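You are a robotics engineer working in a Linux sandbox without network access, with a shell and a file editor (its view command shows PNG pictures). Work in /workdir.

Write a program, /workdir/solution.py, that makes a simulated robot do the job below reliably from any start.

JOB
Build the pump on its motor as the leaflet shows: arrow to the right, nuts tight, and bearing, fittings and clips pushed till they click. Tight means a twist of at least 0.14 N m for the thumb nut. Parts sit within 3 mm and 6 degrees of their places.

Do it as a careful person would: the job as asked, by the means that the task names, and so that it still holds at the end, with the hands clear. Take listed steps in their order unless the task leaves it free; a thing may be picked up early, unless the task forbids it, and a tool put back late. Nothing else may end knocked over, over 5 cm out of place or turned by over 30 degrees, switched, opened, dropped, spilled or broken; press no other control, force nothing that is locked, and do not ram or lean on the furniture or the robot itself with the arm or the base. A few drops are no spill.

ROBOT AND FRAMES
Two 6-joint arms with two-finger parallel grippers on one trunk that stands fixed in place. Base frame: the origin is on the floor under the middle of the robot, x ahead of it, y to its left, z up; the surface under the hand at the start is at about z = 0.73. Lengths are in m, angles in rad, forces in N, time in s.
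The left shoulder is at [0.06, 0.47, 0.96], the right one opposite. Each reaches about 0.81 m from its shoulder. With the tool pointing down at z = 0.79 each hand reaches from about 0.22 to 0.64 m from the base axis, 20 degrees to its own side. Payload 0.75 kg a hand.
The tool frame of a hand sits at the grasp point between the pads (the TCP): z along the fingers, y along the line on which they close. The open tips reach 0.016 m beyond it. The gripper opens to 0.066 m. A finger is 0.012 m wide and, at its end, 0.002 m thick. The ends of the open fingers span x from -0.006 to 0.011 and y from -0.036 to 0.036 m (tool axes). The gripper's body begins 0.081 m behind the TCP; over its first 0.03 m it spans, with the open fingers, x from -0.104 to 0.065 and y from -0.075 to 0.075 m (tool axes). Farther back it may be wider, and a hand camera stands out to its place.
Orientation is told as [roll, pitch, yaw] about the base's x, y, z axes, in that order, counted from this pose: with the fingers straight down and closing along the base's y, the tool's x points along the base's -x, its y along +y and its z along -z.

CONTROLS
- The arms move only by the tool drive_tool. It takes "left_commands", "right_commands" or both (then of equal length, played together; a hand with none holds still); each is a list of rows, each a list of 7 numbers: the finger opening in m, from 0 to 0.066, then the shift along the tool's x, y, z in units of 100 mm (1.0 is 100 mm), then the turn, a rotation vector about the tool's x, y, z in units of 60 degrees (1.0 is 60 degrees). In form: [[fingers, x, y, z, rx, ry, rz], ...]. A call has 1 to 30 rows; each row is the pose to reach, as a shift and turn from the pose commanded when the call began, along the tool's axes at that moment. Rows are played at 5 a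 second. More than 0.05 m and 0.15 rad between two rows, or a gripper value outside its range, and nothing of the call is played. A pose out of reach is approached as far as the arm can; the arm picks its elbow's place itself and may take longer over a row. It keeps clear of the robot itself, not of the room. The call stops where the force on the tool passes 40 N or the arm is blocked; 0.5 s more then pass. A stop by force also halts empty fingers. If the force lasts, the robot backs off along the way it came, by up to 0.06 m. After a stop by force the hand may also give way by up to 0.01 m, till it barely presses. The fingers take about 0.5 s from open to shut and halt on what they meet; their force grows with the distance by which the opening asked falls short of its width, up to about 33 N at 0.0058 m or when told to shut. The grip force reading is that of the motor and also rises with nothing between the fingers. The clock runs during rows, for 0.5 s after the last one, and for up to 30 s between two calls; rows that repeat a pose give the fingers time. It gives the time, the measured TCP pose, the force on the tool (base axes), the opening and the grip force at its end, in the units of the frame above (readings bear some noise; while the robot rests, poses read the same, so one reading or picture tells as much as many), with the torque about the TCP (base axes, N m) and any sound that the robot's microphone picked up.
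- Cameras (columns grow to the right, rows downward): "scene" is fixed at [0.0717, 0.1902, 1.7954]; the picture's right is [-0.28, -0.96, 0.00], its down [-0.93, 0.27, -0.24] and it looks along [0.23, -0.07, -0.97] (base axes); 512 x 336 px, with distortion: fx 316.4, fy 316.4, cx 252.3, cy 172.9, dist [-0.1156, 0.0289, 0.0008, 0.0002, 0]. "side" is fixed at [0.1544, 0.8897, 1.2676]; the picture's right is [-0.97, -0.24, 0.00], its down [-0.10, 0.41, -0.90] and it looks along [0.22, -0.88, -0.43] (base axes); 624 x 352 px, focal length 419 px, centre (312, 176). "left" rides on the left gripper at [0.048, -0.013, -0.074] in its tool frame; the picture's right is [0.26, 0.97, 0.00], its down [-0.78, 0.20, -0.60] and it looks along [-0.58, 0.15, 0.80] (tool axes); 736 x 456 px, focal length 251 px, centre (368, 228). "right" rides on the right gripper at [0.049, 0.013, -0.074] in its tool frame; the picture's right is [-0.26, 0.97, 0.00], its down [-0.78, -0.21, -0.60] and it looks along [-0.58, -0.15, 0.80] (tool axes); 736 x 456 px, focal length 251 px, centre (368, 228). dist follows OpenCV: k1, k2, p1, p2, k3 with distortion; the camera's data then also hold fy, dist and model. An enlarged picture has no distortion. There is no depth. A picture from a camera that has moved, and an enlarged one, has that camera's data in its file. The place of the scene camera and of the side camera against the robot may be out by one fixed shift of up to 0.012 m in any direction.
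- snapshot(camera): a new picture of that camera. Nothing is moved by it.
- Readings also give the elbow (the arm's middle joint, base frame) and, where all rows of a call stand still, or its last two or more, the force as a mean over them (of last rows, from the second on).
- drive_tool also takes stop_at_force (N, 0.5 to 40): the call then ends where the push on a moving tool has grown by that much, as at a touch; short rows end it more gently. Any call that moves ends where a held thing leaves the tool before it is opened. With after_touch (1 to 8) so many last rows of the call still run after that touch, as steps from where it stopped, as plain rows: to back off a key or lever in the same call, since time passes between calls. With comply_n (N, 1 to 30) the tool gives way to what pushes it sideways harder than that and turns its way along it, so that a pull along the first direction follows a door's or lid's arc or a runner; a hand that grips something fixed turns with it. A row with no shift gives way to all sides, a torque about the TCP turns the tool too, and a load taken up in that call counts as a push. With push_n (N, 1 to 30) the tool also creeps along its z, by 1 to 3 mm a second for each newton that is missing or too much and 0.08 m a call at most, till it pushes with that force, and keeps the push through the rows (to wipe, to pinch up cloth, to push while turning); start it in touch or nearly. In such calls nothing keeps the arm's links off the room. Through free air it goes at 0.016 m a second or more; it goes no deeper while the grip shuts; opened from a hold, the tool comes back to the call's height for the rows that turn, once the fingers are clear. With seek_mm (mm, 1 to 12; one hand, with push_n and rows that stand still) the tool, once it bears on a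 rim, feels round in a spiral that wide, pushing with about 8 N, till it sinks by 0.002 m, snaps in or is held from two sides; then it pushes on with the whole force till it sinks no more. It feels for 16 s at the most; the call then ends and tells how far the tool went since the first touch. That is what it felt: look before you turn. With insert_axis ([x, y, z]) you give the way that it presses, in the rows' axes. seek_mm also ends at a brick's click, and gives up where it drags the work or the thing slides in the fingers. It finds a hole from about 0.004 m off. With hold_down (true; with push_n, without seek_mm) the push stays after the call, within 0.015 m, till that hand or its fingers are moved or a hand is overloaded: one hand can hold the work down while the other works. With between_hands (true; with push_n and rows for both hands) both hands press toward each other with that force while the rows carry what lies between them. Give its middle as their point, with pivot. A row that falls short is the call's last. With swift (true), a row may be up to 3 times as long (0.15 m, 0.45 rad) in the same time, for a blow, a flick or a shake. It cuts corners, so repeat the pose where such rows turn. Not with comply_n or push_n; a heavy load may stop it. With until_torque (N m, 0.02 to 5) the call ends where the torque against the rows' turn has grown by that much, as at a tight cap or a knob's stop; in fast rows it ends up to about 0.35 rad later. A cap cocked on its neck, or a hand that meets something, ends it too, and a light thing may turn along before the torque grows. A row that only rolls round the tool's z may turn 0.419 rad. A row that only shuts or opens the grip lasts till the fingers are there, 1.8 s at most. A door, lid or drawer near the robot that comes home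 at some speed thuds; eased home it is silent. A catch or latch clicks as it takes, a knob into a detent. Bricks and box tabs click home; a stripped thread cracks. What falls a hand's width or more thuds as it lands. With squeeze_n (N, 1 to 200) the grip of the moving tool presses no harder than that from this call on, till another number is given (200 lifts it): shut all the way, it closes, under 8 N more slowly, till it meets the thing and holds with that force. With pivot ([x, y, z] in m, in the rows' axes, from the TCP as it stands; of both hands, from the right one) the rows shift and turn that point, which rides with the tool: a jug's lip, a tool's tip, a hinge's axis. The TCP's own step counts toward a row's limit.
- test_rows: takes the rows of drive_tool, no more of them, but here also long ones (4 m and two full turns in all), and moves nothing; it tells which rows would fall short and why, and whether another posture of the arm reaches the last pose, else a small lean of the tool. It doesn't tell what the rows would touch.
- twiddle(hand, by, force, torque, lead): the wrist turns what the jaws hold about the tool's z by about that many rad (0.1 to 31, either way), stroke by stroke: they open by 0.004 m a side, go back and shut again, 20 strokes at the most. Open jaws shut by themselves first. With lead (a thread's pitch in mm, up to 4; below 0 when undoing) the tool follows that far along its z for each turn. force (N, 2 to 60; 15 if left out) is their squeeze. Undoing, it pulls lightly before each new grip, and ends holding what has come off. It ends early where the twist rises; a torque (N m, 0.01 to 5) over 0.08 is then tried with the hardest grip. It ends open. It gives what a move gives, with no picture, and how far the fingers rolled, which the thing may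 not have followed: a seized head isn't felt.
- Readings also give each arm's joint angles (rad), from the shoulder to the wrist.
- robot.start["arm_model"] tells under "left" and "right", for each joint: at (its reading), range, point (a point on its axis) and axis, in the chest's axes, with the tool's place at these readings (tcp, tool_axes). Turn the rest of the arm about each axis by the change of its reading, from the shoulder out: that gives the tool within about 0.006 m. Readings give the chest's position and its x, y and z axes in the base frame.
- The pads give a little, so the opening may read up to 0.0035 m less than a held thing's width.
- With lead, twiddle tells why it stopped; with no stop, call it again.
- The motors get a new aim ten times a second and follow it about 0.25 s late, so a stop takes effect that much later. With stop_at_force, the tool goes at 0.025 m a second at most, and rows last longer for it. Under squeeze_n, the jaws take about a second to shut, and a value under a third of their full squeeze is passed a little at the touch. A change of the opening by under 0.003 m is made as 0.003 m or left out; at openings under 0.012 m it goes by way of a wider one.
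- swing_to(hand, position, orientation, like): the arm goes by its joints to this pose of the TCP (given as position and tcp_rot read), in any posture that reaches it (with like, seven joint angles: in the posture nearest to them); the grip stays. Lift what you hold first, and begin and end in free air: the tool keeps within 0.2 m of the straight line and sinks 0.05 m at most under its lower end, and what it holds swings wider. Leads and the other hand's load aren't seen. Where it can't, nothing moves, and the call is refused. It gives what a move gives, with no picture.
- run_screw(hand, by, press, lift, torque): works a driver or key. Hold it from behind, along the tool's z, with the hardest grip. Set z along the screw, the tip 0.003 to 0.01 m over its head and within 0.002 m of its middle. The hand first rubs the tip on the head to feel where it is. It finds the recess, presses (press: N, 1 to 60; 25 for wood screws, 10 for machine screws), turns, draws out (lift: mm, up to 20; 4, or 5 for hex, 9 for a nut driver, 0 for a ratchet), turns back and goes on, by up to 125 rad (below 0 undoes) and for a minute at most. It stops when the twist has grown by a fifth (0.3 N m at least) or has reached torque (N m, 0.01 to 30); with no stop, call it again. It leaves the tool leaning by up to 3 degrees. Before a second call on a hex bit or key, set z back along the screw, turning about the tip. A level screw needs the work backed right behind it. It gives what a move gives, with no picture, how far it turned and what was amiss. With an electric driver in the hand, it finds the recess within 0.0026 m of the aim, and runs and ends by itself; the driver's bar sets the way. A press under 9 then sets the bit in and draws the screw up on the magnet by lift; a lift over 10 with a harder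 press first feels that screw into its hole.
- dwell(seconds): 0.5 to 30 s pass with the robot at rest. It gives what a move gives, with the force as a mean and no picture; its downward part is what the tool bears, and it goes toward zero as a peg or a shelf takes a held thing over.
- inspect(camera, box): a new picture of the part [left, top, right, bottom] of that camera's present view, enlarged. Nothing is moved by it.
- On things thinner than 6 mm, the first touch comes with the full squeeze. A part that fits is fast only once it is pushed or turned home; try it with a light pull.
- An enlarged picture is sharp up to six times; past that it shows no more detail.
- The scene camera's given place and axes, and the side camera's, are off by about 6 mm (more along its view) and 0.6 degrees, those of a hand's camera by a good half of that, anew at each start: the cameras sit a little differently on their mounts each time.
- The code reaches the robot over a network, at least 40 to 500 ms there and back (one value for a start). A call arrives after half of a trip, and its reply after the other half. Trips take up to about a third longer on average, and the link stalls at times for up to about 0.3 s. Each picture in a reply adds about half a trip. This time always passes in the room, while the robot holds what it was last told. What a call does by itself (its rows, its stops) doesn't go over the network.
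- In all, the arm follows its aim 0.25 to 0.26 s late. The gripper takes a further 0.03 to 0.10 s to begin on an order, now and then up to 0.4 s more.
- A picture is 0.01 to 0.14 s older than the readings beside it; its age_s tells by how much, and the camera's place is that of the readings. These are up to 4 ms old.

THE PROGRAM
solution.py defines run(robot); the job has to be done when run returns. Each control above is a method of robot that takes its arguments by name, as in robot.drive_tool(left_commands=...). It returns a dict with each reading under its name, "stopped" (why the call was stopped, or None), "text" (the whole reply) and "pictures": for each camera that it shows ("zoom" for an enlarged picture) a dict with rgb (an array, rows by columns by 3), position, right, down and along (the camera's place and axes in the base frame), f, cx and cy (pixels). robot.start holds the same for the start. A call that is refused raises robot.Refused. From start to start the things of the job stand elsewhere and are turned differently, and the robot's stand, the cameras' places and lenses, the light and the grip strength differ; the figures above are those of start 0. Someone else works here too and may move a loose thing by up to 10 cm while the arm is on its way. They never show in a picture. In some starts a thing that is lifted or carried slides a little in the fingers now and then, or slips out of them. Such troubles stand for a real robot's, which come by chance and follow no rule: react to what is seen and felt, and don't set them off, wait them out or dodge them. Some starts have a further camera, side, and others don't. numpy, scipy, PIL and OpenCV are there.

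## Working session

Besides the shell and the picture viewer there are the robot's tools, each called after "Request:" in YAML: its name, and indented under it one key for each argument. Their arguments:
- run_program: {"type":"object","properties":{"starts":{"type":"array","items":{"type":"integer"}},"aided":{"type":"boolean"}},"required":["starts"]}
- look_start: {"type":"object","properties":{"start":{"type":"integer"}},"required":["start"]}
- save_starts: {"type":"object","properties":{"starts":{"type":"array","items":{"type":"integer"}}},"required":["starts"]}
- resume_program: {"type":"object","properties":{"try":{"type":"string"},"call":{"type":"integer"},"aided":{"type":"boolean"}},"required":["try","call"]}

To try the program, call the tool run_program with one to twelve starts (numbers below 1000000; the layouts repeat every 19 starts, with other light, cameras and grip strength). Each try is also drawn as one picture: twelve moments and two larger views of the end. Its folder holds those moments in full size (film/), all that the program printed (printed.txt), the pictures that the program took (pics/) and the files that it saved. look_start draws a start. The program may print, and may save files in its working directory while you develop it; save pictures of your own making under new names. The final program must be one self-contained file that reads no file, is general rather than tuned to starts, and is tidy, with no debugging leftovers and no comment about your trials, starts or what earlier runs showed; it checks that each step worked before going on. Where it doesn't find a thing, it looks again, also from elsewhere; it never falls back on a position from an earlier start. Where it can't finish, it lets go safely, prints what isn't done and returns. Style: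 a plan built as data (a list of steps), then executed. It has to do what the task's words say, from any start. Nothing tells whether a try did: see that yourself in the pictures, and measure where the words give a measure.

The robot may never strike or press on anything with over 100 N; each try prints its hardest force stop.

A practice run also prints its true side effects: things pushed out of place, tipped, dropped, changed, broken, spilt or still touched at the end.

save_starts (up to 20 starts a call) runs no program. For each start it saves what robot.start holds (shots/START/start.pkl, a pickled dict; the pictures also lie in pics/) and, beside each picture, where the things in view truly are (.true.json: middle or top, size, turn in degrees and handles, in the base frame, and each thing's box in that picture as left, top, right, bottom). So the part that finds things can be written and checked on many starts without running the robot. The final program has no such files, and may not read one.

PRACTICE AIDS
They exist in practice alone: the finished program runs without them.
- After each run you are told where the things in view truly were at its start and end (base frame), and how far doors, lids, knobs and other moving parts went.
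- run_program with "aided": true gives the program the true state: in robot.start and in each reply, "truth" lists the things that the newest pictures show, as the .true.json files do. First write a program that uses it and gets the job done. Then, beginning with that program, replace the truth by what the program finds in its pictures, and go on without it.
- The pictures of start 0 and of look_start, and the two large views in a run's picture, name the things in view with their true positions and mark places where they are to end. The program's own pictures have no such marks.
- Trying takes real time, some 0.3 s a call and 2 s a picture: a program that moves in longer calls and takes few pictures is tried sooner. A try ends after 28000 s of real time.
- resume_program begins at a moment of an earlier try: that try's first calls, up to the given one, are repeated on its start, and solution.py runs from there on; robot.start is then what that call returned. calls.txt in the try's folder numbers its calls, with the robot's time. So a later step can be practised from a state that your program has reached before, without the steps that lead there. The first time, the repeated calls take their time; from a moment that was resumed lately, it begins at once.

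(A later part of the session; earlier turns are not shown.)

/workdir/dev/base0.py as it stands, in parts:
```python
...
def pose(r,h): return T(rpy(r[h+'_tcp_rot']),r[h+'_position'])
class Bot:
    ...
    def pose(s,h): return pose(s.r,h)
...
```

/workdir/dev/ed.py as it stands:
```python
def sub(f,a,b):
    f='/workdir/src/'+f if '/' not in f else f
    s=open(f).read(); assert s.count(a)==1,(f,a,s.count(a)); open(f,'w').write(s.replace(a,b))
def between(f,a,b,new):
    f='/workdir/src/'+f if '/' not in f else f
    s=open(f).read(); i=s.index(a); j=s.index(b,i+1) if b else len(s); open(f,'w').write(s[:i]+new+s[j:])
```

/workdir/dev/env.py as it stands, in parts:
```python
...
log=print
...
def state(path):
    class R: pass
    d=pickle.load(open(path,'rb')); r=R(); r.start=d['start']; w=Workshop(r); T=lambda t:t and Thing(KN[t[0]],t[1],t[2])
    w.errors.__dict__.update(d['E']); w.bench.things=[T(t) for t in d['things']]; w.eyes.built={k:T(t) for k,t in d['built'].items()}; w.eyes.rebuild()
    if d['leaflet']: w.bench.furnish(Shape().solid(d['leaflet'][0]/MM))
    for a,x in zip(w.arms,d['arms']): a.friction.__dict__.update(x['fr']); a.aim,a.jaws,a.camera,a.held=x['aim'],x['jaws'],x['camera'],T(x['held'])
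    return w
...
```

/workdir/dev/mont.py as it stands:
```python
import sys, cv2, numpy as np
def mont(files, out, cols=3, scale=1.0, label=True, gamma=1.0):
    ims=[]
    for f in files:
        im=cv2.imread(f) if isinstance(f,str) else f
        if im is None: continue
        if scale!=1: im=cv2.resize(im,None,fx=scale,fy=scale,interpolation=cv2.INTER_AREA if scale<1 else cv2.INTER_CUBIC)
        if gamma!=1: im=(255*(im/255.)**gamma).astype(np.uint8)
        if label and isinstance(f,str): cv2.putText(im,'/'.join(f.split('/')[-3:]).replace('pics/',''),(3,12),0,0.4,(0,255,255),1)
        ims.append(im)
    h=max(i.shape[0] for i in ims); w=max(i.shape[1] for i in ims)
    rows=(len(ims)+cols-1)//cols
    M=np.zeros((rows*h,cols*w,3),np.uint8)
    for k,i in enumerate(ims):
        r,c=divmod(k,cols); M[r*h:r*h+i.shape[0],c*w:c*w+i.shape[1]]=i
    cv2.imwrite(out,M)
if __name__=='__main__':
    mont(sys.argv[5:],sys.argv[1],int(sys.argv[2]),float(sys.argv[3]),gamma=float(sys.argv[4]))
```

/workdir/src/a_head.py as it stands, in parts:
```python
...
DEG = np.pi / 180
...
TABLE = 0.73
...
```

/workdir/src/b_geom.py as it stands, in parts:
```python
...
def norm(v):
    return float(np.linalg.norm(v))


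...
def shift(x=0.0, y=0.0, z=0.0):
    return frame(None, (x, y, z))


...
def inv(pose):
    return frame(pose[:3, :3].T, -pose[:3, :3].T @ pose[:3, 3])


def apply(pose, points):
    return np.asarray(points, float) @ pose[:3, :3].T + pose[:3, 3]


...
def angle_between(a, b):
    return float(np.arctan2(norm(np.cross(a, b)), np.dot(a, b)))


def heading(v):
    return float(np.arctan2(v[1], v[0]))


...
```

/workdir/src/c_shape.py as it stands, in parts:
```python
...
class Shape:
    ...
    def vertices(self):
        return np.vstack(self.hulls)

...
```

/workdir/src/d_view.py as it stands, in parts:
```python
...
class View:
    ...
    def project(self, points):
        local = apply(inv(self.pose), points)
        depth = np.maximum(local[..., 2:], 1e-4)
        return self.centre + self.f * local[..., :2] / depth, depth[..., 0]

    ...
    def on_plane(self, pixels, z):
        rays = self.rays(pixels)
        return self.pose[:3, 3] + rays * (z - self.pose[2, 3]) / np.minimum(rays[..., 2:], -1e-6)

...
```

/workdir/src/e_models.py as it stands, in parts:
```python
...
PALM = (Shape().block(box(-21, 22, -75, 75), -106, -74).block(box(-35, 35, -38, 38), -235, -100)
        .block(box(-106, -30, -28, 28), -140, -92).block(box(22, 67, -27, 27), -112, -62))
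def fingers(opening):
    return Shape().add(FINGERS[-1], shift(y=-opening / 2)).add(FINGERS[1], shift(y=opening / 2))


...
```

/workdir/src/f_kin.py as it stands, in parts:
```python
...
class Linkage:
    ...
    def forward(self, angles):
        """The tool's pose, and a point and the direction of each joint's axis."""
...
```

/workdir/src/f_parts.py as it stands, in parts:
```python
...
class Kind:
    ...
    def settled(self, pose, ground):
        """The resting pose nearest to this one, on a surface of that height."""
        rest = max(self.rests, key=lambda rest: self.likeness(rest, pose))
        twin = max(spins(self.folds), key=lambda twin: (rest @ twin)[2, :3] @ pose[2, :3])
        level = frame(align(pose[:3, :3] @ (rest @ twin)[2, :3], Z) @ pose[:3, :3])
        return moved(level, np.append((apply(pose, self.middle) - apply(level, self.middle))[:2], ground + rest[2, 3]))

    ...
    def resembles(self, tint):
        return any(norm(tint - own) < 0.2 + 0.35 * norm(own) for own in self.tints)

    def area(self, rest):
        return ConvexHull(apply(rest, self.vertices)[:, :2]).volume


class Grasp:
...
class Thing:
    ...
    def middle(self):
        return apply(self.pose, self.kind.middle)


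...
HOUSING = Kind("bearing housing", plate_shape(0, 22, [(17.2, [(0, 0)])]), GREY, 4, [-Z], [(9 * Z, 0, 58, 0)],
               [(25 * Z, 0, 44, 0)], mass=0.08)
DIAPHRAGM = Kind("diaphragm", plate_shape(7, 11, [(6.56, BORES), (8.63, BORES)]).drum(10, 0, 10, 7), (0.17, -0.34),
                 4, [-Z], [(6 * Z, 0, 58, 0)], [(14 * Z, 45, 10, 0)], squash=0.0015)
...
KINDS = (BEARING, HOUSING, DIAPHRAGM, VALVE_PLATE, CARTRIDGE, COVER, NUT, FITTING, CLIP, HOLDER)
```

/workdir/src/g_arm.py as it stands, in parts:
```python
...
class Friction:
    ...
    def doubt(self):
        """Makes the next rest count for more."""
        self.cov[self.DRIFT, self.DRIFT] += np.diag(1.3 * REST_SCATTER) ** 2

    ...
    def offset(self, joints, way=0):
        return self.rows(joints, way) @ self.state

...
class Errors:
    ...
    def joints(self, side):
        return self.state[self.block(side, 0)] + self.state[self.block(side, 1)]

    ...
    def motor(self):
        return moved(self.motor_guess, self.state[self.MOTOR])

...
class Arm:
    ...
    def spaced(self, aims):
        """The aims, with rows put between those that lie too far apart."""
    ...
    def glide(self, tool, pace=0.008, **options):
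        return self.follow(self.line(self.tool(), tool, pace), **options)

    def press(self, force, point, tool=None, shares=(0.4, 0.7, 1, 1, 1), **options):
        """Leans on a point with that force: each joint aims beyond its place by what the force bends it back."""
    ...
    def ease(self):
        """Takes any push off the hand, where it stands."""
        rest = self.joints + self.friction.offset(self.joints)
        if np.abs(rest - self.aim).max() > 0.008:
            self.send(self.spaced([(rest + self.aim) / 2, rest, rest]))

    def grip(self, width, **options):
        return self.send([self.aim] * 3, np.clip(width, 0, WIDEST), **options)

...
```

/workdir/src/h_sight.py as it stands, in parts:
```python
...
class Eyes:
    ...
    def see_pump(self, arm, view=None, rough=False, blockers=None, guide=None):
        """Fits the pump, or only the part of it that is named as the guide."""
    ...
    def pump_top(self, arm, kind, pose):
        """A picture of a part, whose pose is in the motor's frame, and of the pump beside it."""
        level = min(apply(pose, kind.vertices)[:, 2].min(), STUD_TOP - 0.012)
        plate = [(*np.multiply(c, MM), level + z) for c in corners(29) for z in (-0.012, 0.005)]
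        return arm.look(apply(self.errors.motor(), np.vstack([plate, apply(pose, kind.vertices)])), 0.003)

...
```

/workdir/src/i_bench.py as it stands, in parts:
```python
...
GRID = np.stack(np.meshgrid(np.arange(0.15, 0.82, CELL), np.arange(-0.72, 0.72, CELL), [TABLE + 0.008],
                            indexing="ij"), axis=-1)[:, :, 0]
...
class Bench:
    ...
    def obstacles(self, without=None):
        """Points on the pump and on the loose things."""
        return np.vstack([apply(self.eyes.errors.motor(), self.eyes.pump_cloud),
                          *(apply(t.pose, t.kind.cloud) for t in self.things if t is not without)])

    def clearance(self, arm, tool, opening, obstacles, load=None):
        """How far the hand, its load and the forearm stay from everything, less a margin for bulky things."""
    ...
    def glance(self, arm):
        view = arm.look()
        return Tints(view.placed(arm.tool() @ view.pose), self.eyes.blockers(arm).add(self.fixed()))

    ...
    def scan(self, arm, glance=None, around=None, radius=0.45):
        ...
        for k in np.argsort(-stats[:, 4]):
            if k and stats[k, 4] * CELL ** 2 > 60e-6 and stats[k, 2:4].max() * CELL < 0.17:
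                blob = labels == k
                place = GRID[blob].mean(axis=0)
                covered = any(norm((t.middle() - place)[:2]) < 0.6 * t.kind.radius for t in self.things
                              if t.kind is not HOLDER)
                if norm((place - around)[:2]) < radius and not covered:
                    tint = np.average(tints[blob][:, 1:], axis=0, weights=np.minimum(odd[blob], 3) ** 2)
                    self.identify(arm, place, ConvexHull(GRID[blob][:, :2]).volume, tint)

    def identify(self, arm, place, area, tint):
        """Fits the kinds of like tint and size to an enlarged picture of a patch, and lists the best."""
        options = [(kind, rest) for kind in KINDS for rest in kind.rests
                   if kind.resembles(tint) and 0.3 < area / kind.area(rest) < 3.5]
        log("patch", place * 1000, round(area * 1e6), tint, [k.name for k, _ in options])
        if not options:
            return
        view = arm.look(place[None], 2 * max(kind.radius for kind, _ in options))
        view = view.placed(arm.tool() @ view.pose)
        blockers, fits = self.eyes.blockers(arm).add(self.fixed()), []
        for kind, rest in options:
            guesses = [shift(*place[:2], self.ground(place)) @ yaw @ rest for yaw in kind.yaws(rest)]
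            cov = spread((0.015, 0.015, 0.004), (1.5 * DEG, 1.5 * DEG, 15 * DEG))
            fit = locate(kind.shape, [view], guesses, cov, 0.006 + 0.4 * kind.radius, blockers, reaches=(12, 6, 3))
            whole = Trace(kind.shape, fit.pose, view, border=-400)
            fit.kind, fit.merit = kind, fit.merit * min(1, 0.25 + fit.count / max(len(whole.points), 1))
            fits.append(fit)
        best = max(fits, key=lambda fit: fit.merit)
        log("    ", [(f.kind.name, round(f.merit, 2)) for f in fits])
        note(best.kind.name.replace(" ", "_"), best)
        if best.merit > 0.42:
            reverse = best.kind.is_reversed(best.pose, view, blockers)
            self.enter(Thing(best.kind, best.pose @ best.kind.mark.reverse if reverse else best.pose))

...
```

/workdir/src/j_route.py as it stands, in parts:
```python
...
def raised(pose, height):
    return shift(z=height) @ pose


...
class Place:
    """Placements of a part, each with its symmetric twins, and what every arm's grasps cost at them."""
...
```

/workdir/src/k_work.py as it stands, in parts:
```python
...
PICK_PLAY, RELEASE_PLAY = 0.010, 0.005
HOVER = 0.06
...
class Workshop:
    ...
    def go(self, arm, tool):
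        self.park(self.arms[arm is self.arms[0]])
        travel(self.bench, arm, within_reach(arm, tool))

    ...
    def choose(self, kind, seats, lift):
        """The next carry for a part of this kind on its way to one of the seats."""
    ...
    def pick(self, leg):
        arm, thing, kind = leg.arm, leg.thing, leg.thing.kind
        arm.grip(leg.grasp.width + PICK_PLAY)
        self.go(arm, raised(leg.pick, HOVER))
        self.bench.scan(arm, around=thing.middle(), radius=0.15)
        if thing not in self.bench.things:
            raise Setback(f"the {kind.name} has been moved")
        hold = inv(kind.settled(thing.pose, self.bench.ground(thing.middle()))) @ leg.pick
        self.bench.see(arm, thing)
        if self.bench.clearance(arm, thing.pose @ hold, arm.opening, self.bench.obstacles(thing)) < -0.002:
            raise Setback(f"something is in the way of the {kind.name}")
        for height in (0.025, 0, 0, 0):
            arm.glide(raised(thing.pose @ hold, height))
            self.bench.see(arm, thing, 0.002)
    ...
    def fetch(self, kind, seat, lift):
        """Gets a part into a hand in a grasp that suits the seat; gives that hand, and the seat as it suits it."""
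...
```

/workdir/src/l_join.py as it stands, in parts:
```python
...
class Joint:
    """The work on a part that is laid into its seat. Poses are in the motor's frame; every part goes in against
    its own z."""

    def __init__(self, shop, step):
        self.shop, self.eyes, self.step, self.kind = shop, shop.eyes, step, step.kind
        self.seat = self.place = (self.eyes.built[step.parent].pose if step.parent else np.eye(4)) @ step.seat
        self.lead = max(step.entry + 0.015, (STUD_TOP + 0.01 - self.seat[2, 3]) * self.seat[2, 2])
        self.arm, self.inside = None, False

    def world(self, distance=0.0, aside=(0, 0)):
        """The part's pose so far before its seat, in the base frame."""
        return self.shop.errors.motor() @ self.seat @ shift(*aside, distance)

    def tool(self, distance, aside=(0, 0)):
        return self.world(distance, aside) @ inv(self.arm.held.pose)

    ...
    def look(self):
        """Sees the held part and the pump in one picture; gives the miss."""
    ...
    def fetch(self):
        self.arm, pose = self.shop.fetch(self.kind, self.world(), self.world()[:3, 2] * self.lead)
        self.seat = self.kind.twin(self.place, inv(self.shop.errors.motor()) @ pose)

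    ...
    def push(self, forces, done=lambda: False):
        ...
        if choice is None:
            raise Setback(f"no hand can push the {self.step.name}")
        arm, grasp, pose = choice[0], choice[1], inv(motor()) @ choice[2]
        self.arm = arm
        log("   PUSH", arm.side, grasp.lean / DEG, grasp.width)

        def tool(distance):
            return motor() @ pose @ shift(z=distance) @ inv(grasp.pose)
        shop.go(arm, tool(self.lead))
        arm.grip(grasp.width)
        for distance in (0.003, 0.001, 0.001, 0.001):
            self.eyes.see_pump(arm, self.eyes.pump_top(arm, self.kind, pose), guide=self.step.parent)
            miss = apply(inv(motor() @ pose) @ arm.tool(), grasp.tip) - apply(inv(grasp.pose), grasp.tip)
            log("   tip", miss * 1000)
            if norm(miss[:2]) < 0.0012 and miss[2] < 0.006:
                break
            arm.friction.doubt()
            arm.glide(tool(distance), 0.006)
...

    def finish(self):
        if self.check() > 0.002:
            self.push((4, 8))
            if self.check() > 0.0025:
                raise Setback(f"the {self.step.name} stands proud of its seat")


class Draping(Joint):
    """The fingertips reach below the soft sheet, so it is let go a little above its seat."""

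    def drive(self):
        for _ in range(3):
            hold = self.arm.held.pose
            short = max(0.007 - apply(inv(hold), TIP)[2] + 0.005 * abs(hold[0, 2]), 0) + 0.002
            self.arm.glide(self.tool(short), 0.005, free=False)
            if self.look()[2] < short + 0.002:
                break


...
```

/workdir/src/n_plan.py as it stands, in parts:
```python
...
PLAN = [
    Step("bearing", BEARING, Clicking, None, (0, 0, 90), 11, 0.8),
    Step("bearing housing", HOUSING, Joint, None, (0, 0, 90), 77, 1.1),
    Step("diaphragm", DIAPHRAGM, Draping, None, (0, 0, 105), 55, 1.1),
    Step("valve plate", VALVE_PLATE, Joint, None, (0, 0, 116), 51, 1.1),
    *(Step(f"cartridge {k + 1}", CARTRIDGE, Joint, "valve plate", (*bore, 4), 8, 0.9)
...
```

```bash
cd /workdir; ls runs/030_start4/film | tr '\n' ' '; cd dev; cat > t41.py <<'E'
from env import *
w=state('../runs/030_start4/state_bearing.pkl')
for a in w.arms:
    a.joints=a.aim-a.friction.offset(a.aim); a.opening=a.jaws
    def fake(way,a=a,**k):
        rows=a.spaced(np.array(way)-w.errors.joints(a.side))
        for q in rows:
            T,P,_=a.linkage.forward(q+w.errors.joints(a.side)); print(q.round(2),'tcp',T[:3,3]*1000,'elbow',P[2]*1000,'wrist',P[4]*1000)
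        a.joints=way[-1]-w.errors.joints(a.side)
    a.follow=fake
leg=w.choose(HOUSING,[w.errors.motor()@PLAN[1].seat],.09*Z); a=leg.arm; a.opening=.066
w.go(a,raised(leg.pick,HOVER))
for k in (2,3): print(state(f'../runs/030_start4/state_setback{k}.pkl').arms[1].aim)
E
python3 t41.py
```

```text
00_0s.png 01_23s.png 02_46s.png 03_69s.png 04_92s.png 05_114s.png 06_130s.png 07_158s.png 08_191s.png 09_231s.png 10_278s.png 11_314s.png LEG bearing housing right 38 True 0.69 [ 347.726 -116.972  740.524] [515.188   0.853 822.193]
[ 0.82  0.72  1.13 -0.06  0.65  0.08] tcp [513.299  -1.689 902.911] elbow [ 228.535 -294.857 1145.619] wrist [ 428.355  -87.384 1062.088]
[ 0.82  0.7   1.1  -0.06  0.7   0.08] tcp [513.299  -1.689 922.066] elbow [ 225.919 -297.573 1150.457] wrist [ 428.356  -87.384 1081.244]
[ 0.82  0.68  1.07 -0.06  0.75  0.07] tcp [513.299  -1.689 941.222] elbow [ 223.704 -299.873 1154.403] wrist [ 428.356  -87.384 1100.399]
[ 0.82  0.67  1.03 -0.06  0.81  0.07] tcp [513.299  -1.689 960.378] elbow [ 221.967 -301.677 1157.405] wrist [ 428.356  -87.384 1119.555]
[ 0.82  0.66  0.98 -0.06  0.87  0.07] tcp [513.299  -1.689 979.533] elbow [ 220.799 -302.891 1159.382] wrist [ 428.356  -87.384 1138.711]
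[ 0.82  0.66  0.92 -0.06  0.93  0.07] tcp [513.3    -1.689 998.689] elbow [ 220.31  -303.398 1160.199] wrist [ 428.356  -87.384 1157.866]
[ 0.82  0.66  0.85 -0.06  0.99  0.07] tcp [ 513.3     -1.689 1017.844] elbow [ 220.654 -303.04  1159.624] wrist [ 428.356  -87.384 1177.022]
[ 0.82  0.66  0.85 -0.06  0.99  0.07] tcp [ 513.3     -1.689 1017.844] elbow [ 220.654 -303.04  1159.624] wrist [ 428.356  -87.384 1177.022]
[ 0.82  0.67  0.84 -0.04  1.05 -0.04] tcp [ 507.141   -6.496 1011.671] elbow [ 222.121 -303.012 1158.41 ] wrist [ 430.728  -88.337 1177.078]
[ 0.82  0.67  0.83 -0.01  1.11 -0.15] tcp [ 500.521  -11.296 1006.064] elbow [ 223.588 -302.998 1157.19 ] wrist [ 433.091  -89.313 1177.128]
[ 0.81  0.68  0.82  0.01  1.17 -0.26] tcp [ 493.487  -16.096 1001.049] elbow [ 225.053 -302.998 1155.965] wrist [ 435.444  -90.311 1177.173]
[ 0.81  0.68  0.81  0.03  1.23 -0.37] tcp [486.088 -20.907 996.645] elbow [ 226.516 -303.013 1154.735] wrist [ 437.788  -91.33  1177.212]
[ 0.8   0.69  0.81  0.06  1.28 -0.48] tcp [478.376 -25.739 992.872] elbow [ 227.979 -303.041 1153.499] wrist [ 440.121  -92.371 1177.245]
[ 0.8   0.69  0.8   0.08  1.34 -0.59] tcp [470.403 -30.605 989.743] elbow [ 229.439 -303.084 1152.258] wrist [ 442.444  -93.434 1177.272]
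[ 0.79  0.7   0.79  0.1   1.4  -0.7 ] tcp [462.222 -35.516 987.267] elbow [ 230.898 -303.142 1151.011] wrist [ 444.757  -94.518 1177.294]
[ 0.79  0.7   0.78  0.13  1.46 -0.81] tcp [453.886 -40.487 985.451] elbow [ 232.355 -303.213 1149.76 ] wrist [ 447.06   -95.624 1177.31 ]
[ 0.78  0.71  0.77  0.15  1.51 -0.92] tcp [445.449 -45.531 984.297] elbow [ 233.81  -303.299 1148.503] wrist [ 449.351  -96.751 1177.32 ]
[ 0.78  0.71  0.76  0.17  1.57 -1.03] tcp [436.966 -50.664 983.804] elbow [ 235.263 -303.399 1147.241] wrist [ 451.631  -97.899 1177.325]
[ 0.78  0.72  0.75  0.2   1.63 -1.13] tcp [428.491 -55.899 983.966] elbow [ 236.714 -303.513 1145.974] wrist [ 453.901  -99.069 1177.324]
[ 0.77  0.72  0.74  0.22  1.69 -1.24] tcp [420.076 -61.251 984.774] elbow [ 238.162 -303.641 1144.702] wrist [ 456.158 -100.259 1177.317]
[ 0.77  0.73  0.73  0.24  1.75 -1.35] tcp [411.775 -66.734 986.214] elbow [ 239.608 -303.784 1143.424] wrist [ 458.404 -101.471 1177.305]
[ 0.76  0.74  0.72  0.27  1.8  -1.46] tcp [403.639 -72.362 988.271] elbow [ 241.051 -303.94  1142.142] wrist [ 460.639 -102.703 1177.287]
[ 0.76  0.74  0.71  0.29  1.86 -1.57] tcp [395.719 -78.146 990.924] elbow [ 242.491 -304.111 1140.855] wrist [ 462.861 -103.956 1177.263]
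[ 0.75  0.75  0.7   0.32  1.92 -1.68] tcp [388.064 -84.099 994.15 ] elbow [ 243.929 -304.296 1139.563] wrist [ 465.071 -105.23  1177.234]
[ 0.75  0.75  0.69  0.34  1.98 -1.79] tcp [380.72  -90.232 997.922] elbow [ 245.363 -304.494 1138.266] wrist [ 467.269 -106.524 1177.199]
[ 0.74  0.76  0.68  0.36  2.03 -1.9 ] tcp [ 373.734  -96.552 1002.211] elbow [ 246.794 -304.707 1136.964] wrist [ 469.454 -107.839 1177.159]
[ 0.74  0.76  0.67  0.39  2.09 -2.01] tcp [ 367.148 -103.069 1006.985] elbow [ 248.222 -304.934 1135.657] wrist [ 471.627 -109.174 1177.113]
[ 0.74  0.77  0.66  0.41  2.15 -2.12] tcp [ 361.005 -109.787 1012.209] elbow [ 249.646 -305.175 1134.346] wrist [ 473.786 -110.529 1177.062]
[ 0.73  0.77  0.65  0.43  2.21 -2.23] tcp [ 355.342 -116.71  1017.847] elbow [ 251.066 -305.429 1133.029] wrist [ 475.933 -111.905 1177.005]
[ 0.73  0.77  0.65  0.43  2.21 -2.23] tcp [ 355.342 -116.71  1017.847] elbow [ 251.066 -305.429 1133.029] wrist [ 475.933 -111.905 1177.005]
[ 0.73  0.76  0.74  0.41  2.14 -2.27] tcp [ 355.344 -116.708  999.296] elbow [ 249.22  -307.019 1136.529] wrist [ 475.934 -111.903 1158.454]
[ 0.73  0.75  0.81  0.39  2.08 -2.3 ] tcp [ 355.346 -116.706  980.745] elbow [ 248.619 -307.535 1137.644] wrist [ 475.935 -111.901 1139.904]
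[ 0.73  0.76  0.87  0.38  2.03 -2.33] tcp [ 355.348 -116.704  962.194] elbow [ 248.927 -307.271 1137.074] wrist [ 475.937 -111.9   1121.353]
[ 0.73  0.76  0.92  0.37  1.98 -2.36] tcp [ 355.349 -116.702  943.643] elbow [ 249.943 -306.396 1135.17 ] wrist [ 475.938 -111.898 1102.803]
[ 0.73  0.78  0.96  0.36  1.93 -2.38] tcp [ 355.351 -116.701  925.093] elbow [ 251.532 -305.029 1132.131] wrist [ 475.939 -111.897 1084.253]
[ 0.73  0.79  0.99  0.35  1.89 -2.4 ] tcp [ 355.352 -116.7    906.542] elbow [ 253.588 -303.259 1128.077] wrist [ 475.939 -111.896 1065.703]
[ 0.73  0.81  1.02  0.35  1.84 -2.42] tcp [ 355.353 -116.699  887.992] elbow [ 256.024 -301.162 1123.084] wrist [ 475.94  -111.896 1047.153]
[ 0.73  0.83  1.04  0.35  1.8  -2.44] tcp [ 355.354 -116.698  869.442] elbow [ 258.764 -298.804 1117.201] wrist [ 475.941 -111.895 1028.603]
[ 0.73  0.86  1.06  0.34  1.76 -2.45] tcp [ 355.355 -116.697  850.891] elbow [ 261.737 -296.245 1110.46 ] wrist [ 475.942 -111.894 1010.053]
[ 0.73  0.89  1.07  0.34  1.73 -2.47] tcp [ 355.356 -116.696  832.341] elbow [ 264.876 -293.543 1102.881] wrist [ 475.942 -111.894  991.503]
[ 0.73  0.92  1.07  0.34  1.69 -2.48] tcp [ 355.357 -116.695  813.791] elbow [ 268.117 -290.753 1094.475] wrist [ 475.943 -111.893  972.953]
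[ 0.831  0.73   1.089 -0.044  0.739  0.067]
[ 0.833  0.732  1.082 -0.044  0.749  0.067]
```

View /workdir/runs/030_start4/film.png

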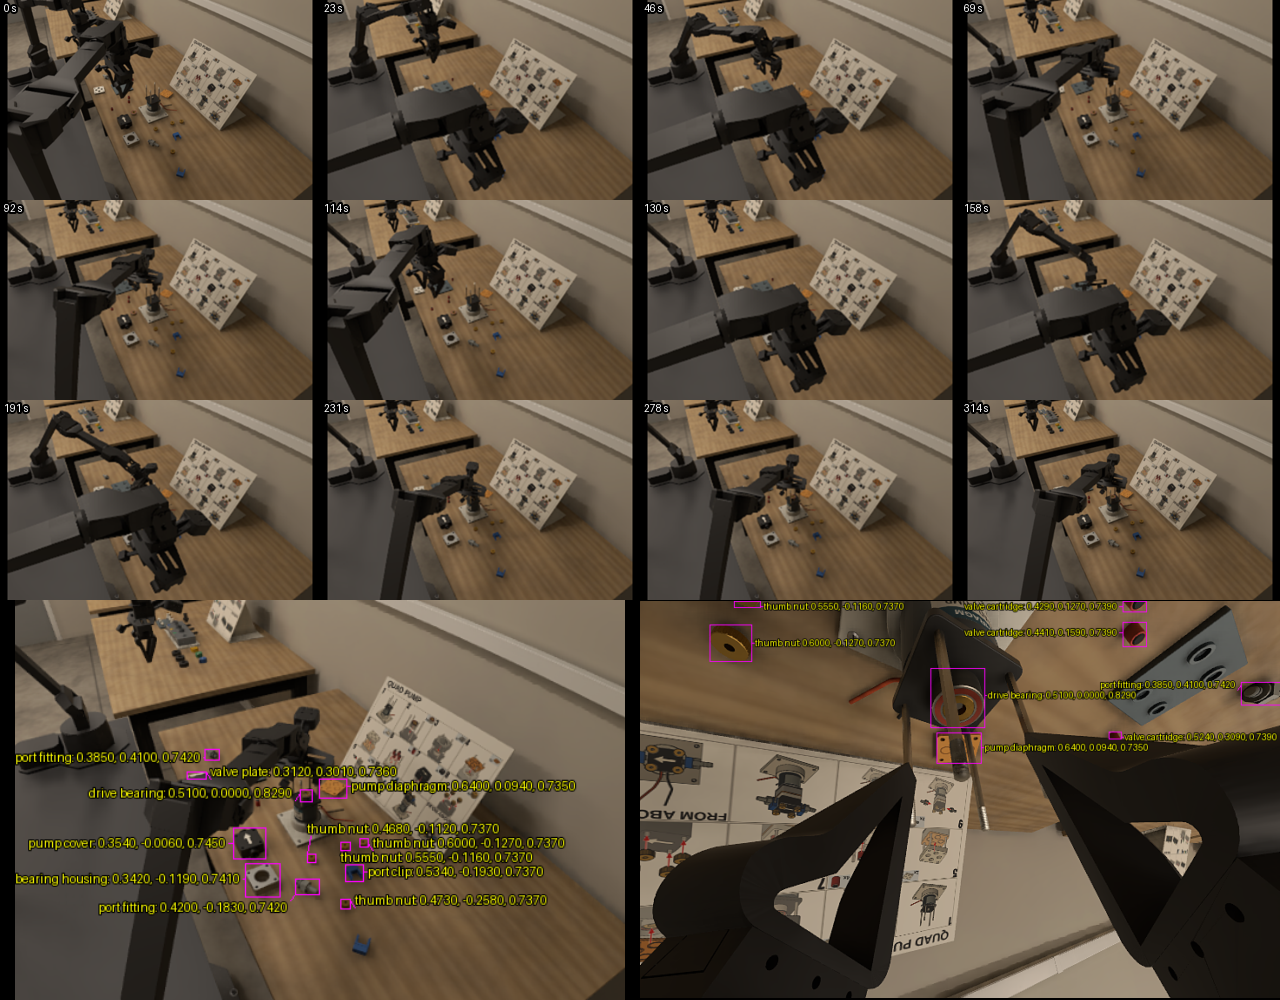

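```bash
cd /workdir/dev; cat > t42.py <<'E'
from env import *
w=state('../runs/030_start2/state_setback2.pkl')
for t in w.bench.things: print(t.kind.name,t.middle()*1000,round(heading(t.pose[:3,0])/DEG),round(angle_between(t.pose[:3,2],Z)/DEG))
print(w.bench.furniture.hulls[1]*1000)
t=[t for t in w.bench.things if t.kind is DIAPHRAGM][0]
P=Place(w.bench,w.arms,DIAPHRAGM,[DIAPHRAGM.settled(t.pose,TABLE)],HOVER*Z,PICK_PLAY,[t])
ob=w.bench.obstacles(t)
for a,g,m,s in np.argwhere(np.isfinite(P.cost)):
    T=P.tools[g,m,s]; arm=w.arms[a]
    fur=w.bench.furniture.clearance(apply(T,PALM.vertices())); fc=PALM.clearance(apply(inv(T),w.bench.furniture_cloud)); pc=PALM.clearance(apply(inv(T),ob))
    print(a,round(P.grasps[g].lean/DEG),s,round(P.cost[a,g,m,s],2),[round(x*1000,1) for x in (w.bench.clearance(arm,T,.066,ob),fur,fc,pc,fingers(.066).clearance(apply(inv(T),ob)))])
E
python3 t42.py; grep -n "cartridge" ../runs/030_start2/out.txt | head -20 | cut -c1-150
```

```text
cover [ 444.407 -283.74   745.929] 3 0
diaphragm [597.53  180.801 738.499] 76 0
clip [567.599 -17.282 738.632] -166 91
thumb nut [502.113 -39.525 736.578] -2 0
valve plate [335.058 123.99  737.763] 27 1
fitting [ 332.295 -130.667  743.76 ] 42 90
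clip [ 249.425 -125.168  736.783] -145 89
thumb nut [282.883  37.489 738.205] 2 2
thumb nut [334.958  18.193 737.239] 4 2
thumb nut [397.688 -42.159 735.681] 3 0
cartridge [643.094 379.109 737.172] 44 90
cartridge [615.937 257.717 738.396] 10 0
holder [393.513 413.329 736.016] -1 0
fitting [412.907 517.683 744.242] -54 91
cartridge [384.747 242.903 738.291] 0 1
cartridge [301.761 286.836 739.226] 0 0
[[679.315 -16.013 730.   ]
 [686.715 407.922 730.   ]
 [831.292 -18.666 993.   ]
 [838.692 405.269 993.   ]
 [849.289 -18.98  730.   ]
 [856.689 404.955 730.   ]]
0 -30 2 1.22 [-7.5, 107.1, 73.3, -2.5, 22.1]
0 -22 2 0.87 [-4.0, 94.7, 64.9, 1.0, 27.3]
0 -15 2 0.99 [0.2, 81.9, 54.0, 5.2, 31.2]
0 -7 2 1.44 [0.5, 68.9, 44.2, 5.5, 31.2]
0 7 0 0.95 [np.float64(8.3), 53.2, 34.8, 19.9, 31.2]
0 15 0 0.01 [2.9, 72.8, 49.5, 7.9, 31.2]
0 22 0 0.01 [-1.3, 92.3, 59.8, 3.7, 29.8]
0 30 0 0.22 [-4.7, 111.5, 74.8, 0.3, 23.4]
0 38 0 1.03 [-9.5, 130.0, 89.9, -4.5, 18.0]
63:[63 96s] patch [305.44 299.7  738.  ] 361 [ 0.53 -0.02] ['cartridge', 'cartridge']
64:[64 97s]      [('cartridge', 0.77), ('cartridge', 0.5)]
65:[64 97s] cartridge 32 s=0.77 z=0.4 n=103 [305.31 298.18 728.99]
66:[64 97s]    mark cartridge 0.89 0.0
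78:[73 113s] patch [642.18 378.89 738.  ] 405 [0.54 0.  ] ['cartridge']
79:[74 114s]      [('cartridge', 0.42)]
80:[74 114s] cartridge 38 s=0.42 z=0.3 n=65 [649.51 385.42 737.21]
81:[74 114s]    mark cartridge -1.25 0.0
82:[74 114s] patch [616.82 258.68 738.  ] 350 [0.5  0.02] ['cartridge', 'cartridge']
83:[75 115s]      [('cartridge', 0.76), ('cartridge', 0.46)]
84:[75 115s] cartridge 39 s=0.76 z=0.8 n=64 [615.92 257.67 729.4 ]
85:[75 115s]    mark cartridge 0.65 0.0
86:[75 115s] patch [555.71 109.45 738.  ] 354 [ 0.32 -0.08] ['bearing', 'cartridge', 'cartridge']
87:[76 116s]      [('bearing', 0.12), ('cartridge', 0.14), ('cartridge', 0.24)]
88:[76 116s] cartridge 40 s=0.25 z=1.0 n=64 [549.19 113.38 735.39]
96:[80 122s] patch [385.09 243.3  738.  ] 267 [0.43 0.06] ['cartridge', 'cartridge']
97:[81 123s]      [('cartridge', 0.8), ('cartridge', 0.39)]
98:[81 123s] cartridge 44 s=0.80 z=0.5 n=70 [384.83 242.82 729.29]
99:[81 123s]    mark cartridge 0.41 0.0
100:[81 123s] patch [560.92 103.22 738.  ] 262 [ 0.24 -0.07] ['bearing', 'cartridge', 'cartridge']
```

View /workdir/runs/030_start2/film.png

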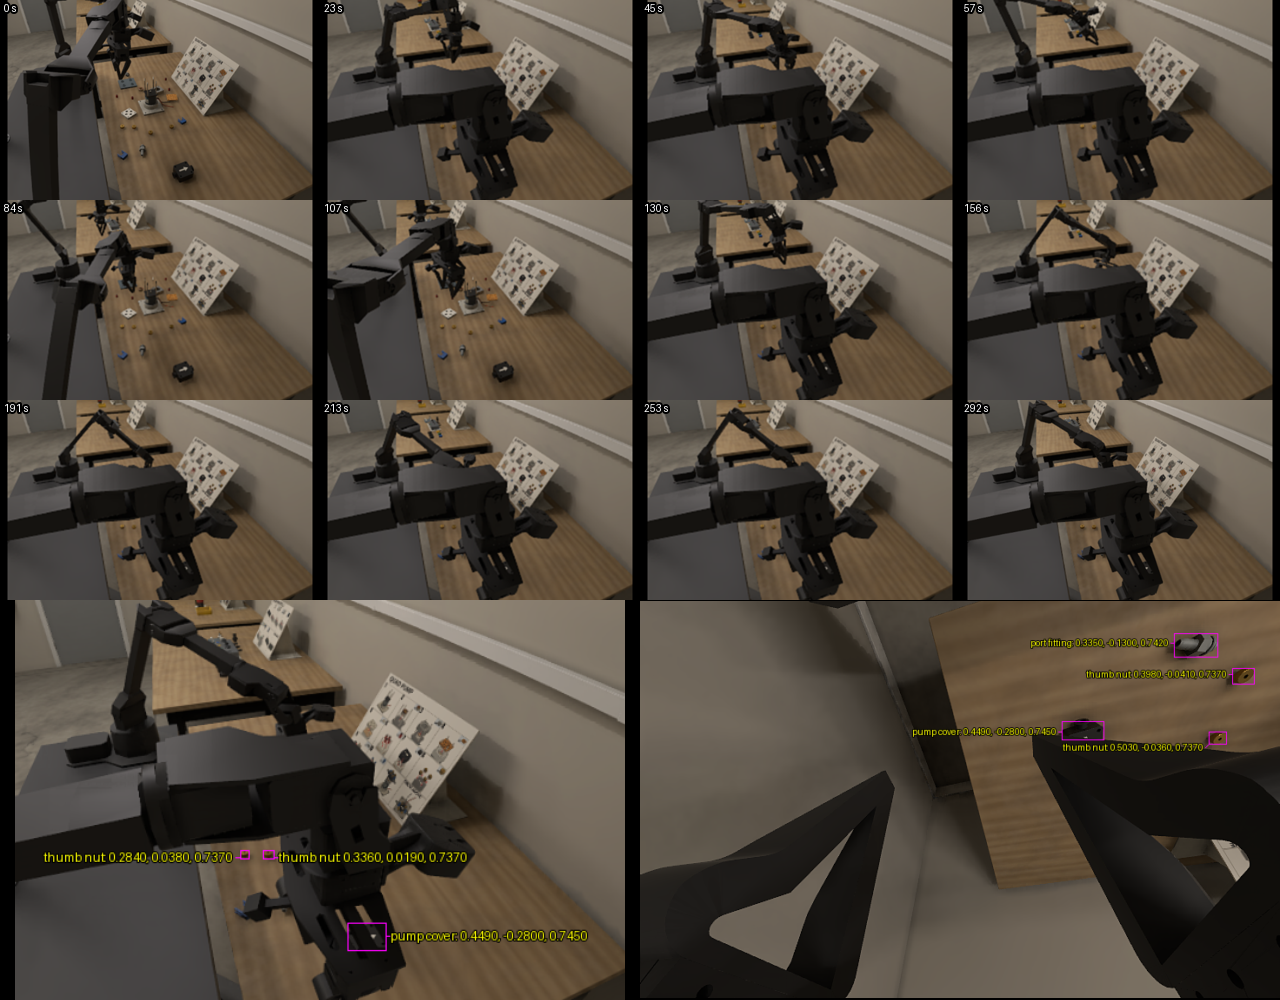

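```bash
cd /workdir && python3 - <<'E'
import sys; sys.path.insert(0,'dev')
from ed import *
sub('k_work.py','''        arm.grip(leg.grasp.width + PICK_PLAY)
        self.go(arm, raised(leg.pick, HOVER))
''','''        self.go(arm, raised(leg.pick, HOVER))
        arm.grip(leg.grasp.width + PICK_PLAY)
''')
sub('l_join.py','''    its own z."""

''','''    its own z."""

    short = 0.0

''')
sub('l_join.py','self.shop.fetch(self.kind, self.world(), self','self.shop.fetch(self.kind, self.world(self.short), self')
sub('l_join.py','''above its seat."""

''','''above its seat."""

    short = 0.005

''')
between('l_join.py','        shop.go(arm, tool(self.lead))\n        arm.grip(grasp.width)','    def finish','''        def look():
            self.eyes.see_pump(arm, self.eyes.pump_top(arm, self.kind, pose), guide=self.step.parent)
            return apply(inv(motor() @ pose) @ arm.tool(), grasp.tip) - apply(inv(grasp.pose), grasp.tip)
        shop.go(arm, tool(self.lead))
        arm.grip(grasp.width)
        miss = look()
        for distance in (0.003, 0.001, 0.001, 0.001):
            arm.friction.doubt()
            arm.glide(tool(distance), 0.006)
            miss = look()
            log("   tip", miss * 1000)
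            if norm(miss[:2]) < 0.0012 and miss[2] < 0.004:
                break
        arm.glide(tool(-0.005), 0.002, free=False)
        miss = look()
        for force in forces:
            arm.press(-force * self.world()[:3, 2], apply(arm.tool(), grasp.tip), tool(miss[2]))
            log("   read", (apply(inv(motor() @ pose) @ arm.tool(), grasp.tip) - apply(inv(grasp.pose), grasp.tip)) * 1000)
            if done() or arm.reply["stopped"]:
                break
            miss = look()
            log("   pushed", force, arm.force, miss * 1000)
            if norm(miss[:2]) > 0.005:
                break
        arm.ease()
        arm.glide(tool(0.025))

''')
sub('l_join.py','@ inv(grasp.pose)\n        def look','@ inv(grasp.pose)\n\n        def look')
sub('f_parts.py','''
    def area(self, rest):
        return ConvexHull(apply(rest, self.vertices)[:, :2]).volume
''','')
sub('i_bench.py','self.identify(arm, place, ConvexHull(GRID[blob][:, :2]).volume, tint)','self.identify(arm, glance.view, place, ConvexHull(GRID[blob][:, :2]).volume, tint)')
sub('i_bench.py','''    def identify(self, arm, place, area, tint):
        """Fits the kinds of like tint and size to an enlarged picture of a patch, and lists the best."""
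        options = [(kind, rest) for kind in KINDS for rest in kind.rests
                   if kind.resembles(tint) and 0.3 < area / kind.area(rest) < 3.5]
''','''    def identify(self, arm, wide, place, area, tint):
        """Fits the kinds of like tint and size to an enlarged picture of a patch, and lists the best."""
        def cover(kind, rest):
            pixels = wide.project(apply(shift(*place[:2], TABLE) @ rest, kind.vertices))[0]
            return ConvexHull(wide.on_plane(pixels, place[2])[:, :2]).volume
        options = [(kind, rest) for kind in KINDS for rest in kind.rests
                   if kind.resembles(tint) and 0.2 < area / cover(kind, rest) < 2.8]
''')
E
dev/build.sh hook.py x_a.py x_t.py; cd dev; cat > t43.py <<'E'
from env import *
w=state('../runs/030_start2/state_setback2.pkl'); j=Draping(w,PLAN[2]); w.choose(DIAPHRAGM,[j.world(j.short)],.07*Z)
E
python3 t43.py
```

```text
2165 solution.py
LEG diaphragm left 15 True 1.02 [597.53  180.801 738.499] [460.933 146.324 841.446]
```

Request:
run_program:
  starts: [2,4]
  aided: true

```text
start 2: the program crashed; ended at 703 s after 450 calls; force stops 0; side effects: quad nut is still touched; picture: runs/031_start2/film.png
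truly, at the start (base frame, m): bearing housing middle [0.539, 0.272, 0.741], turned 15.0 degrees; pump diaphragm middle [0.596, 0.185, 0.735], turned -14.0 degrees; valve plate middle [0.334, 0.124, 0.736], turned 28.0 degrees; valve cartridge middle [0.302, 0.295, 0.739], turned -126.0 degrees; valve cartridge middle [0.383, 0.25, 0.739], turned 74.0 degrees; valve cartridge middle [0.637, 0.387, 0.739], turned 116.0 degrees; valve cartridge middle [0.612, 0.266, 0.739], turned -159.0 degrees; pump cover middle [0.449, -0.28, 0.745], turned 4.0 degrees; drive bearing middle [0.452, 0.323, 0.737], turned 17.0 degrees; thumb nut middle [0.336, 0.019, 0.737], turned 69.0 degrees; thumb nut middle [0.284, 0.038, 0.737], turned 15.0 degrees; thumb nut middle [0.503, -0.036, 0.737], turned 71.0 degrees; thumb nut middle [0.398, -0.041, 0.737], turned 16.0 degrees; port fitting middle [0.409, 0.529, 0.742], turned 108.0 degrees; port clip middle [0.569, -0.013, 0.737], turned -76.0 degrees; port fitting middle [0.335, -0.13, 0.742], turned 72.0 degrees
truly, at the end (base frame, m): bearing housing middle [0.46, 0.15, 0.833], turned 0.0 degrees; pump diaphragm middle [0.46, 0.15, 0.842], turned 0.0 degrees; valve plate middle [0.46, 0.149, 0.854], turned 90.0 degrees; valve cartridge middle [0.459, 0.166, 0.861], turned -96.0 degrees; valve cartridge middle [0.476, 0.149, 0.862], turned 13.0 degrees; valve cartridge middle [0.46, 0.133, 0.863], turned 139.0 degrees; valve cartridge middle [0.444, 0.15, 0.862], turned 126.0 degrees; pump cover middle [0.46, 0.15, 0.875], turned -90.0 degrees; drive bearing middle [0.46, 0.15, 0.829], turned -160.0 degrees; thumb nut middle [0.438, 0.128, 0.902], turned -106.0 degrees; thumb nut middle [0.284, 0.038, 0.737], turned 15.0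 degrees; thumb nut middle [0.503, -0.036, 0.737], turned 71.0 degrees; thumb nut middle [0.398, -0.041, 0.737], turned 16.0 degrees; port fitting middle [0.409, 0.529, 0.742], turned 108.0 degrees; port clip middle [0.569, -0.013, 0.737], turned -76.0 degrees; port fitting middle [0.335, -0.13, 0.742], turned 72.0 degrees
Traceback (most recent call last):
  File "solution.py", line 2156, in run
    arm.follow(arm.posture_for(np.array([j.at(hold,a,j.height-.002) for a in A])),free=False,settle=1)
    ~~~~~~~~~~^^^^^^^^^^^^^^^^^^^^^^^^^^^^^^^^^^^^^^^^^^^^^^^^^^^^^^^^^^^^^^^^^^^^^^^^^^^^^^^^^^^^^^^^
  File "solution.py", line 966, in follow
    aims.append(goal + self.friction.offset(goal, way))
                       ~~~~~~~~~~~~~~~~~~~~^^^^^^^^^^^
  File "solution.py", line 819, in offset
    return self.rows(joints, way) @ self.state
           ~~~~~~~~~^^^^^^^^^^^^^
  File "solution.py", line 814, in rows
    command = np.linalg.pinv(self.linkage.jacobian(joints), 0.005) @ lever
              ~~~~~~~~~~~~~~^^^^^^^^^^^^^^^^^^^^^^^^^^^^^^^^^^^^^^
numpy.linalg.LinAlgError: SVD did not converge

start 4: the program ran to its end; ended at 1560 s after 836 calls; force stops 0; side effects: quad valve on the floor; picture: runs/031_start4/film.png
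truly, at the start (base frame, m): bearing housing middle [0.342, -0.119, 0.741], turned 2.0 degrees; pump diaphragm middle [0.64, 0.094, 0.735], turned 116.0 degrees; valve plate middle [0.312, 0.301, 0.736], turned -9.0 degrees; valve cartridge middle [0.329, 0.112, 0.739], turned 136.0 degrees; valve cartridge middle [0.441, 0.159, 0.739], turned -33.0 degrees; valve cartridge middle [0.429, 0.127, 0.739], turned 125.0 degrees; valve cartridge middle [0.524, 0.309, 0.739], turned -94.0 degrees; pump cover middle [0.354, -0.006, 0.745], turned 90.0 degrees; drive bearing middle [0.419, 0.035, 0.737], turned 3.0 degrees; thumb nut middle [0.555, -0.116, 0.737], turned -78.0 degrees; thumb nut middle [0.473, -0.258, 0.737], turned -101.0 degrees; thumb nut middle [0.468, -0.112, 0.737], turned -173.0 degrees; thumb nut middle [0.6, -0.127, 0.737], turned -61.0 degrees; port fitting middle [0.385, 0.41, 0.742], turned 109.0 degrees; port clip middle [0.534, -0.193, 0.737], turned 86.0 degrees; port fitting middle [0.42, -0.183, 0.742], turned 119.0 degrees
truly, at the end (base frame, m): bearing housing middle [0.511, 0.0, 0.833], turned -90.0 degrees; pump diaphragm middle [0.509, 0.001, 0.842], turned -179.0 degrees; valve plate middle [0.509, -0.001, 0.854], turned 180.0 degrees; valve cartridge middle [0.191, 0.158, 0.006], turned -87.0 degrees; valve cartridge middle [0.509, -0.017, 0.863], turned -159.0 degrees; valve cartridge middle [0.525, -0.001, 0.862], turned -133.0 degrees; valve cartridge middle [0.509, 0.016, 0.861], turned 20.0 degrees; pump cover middle [0.354, -0.006, 0.745], turned 90.0 degrees; drive bearing middle [0.51, 0.0, 0.829], turned 36.0 degrees; thumb nut middle [0.473, -0.258, 0.737], turned -101.0 degrees; thumb nut middle [0.468, -0.112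, 0.737], turned -173.0 degrees; thumb nut middle [0.6, -0.127, 0.737], turned -61.0 degrees; port fitting middle [0.385, 0.41, 0.742], turned 109.0 degrees; port fitting middle [0.42, -0.183, 0.742], turned 119.0 degrees; port clip middle [0.453, -0.354, 0.737], turned -138.0 degrees; pump parts board middle [0.44, 0.27, 0.737], turned -90.0 degrees
```

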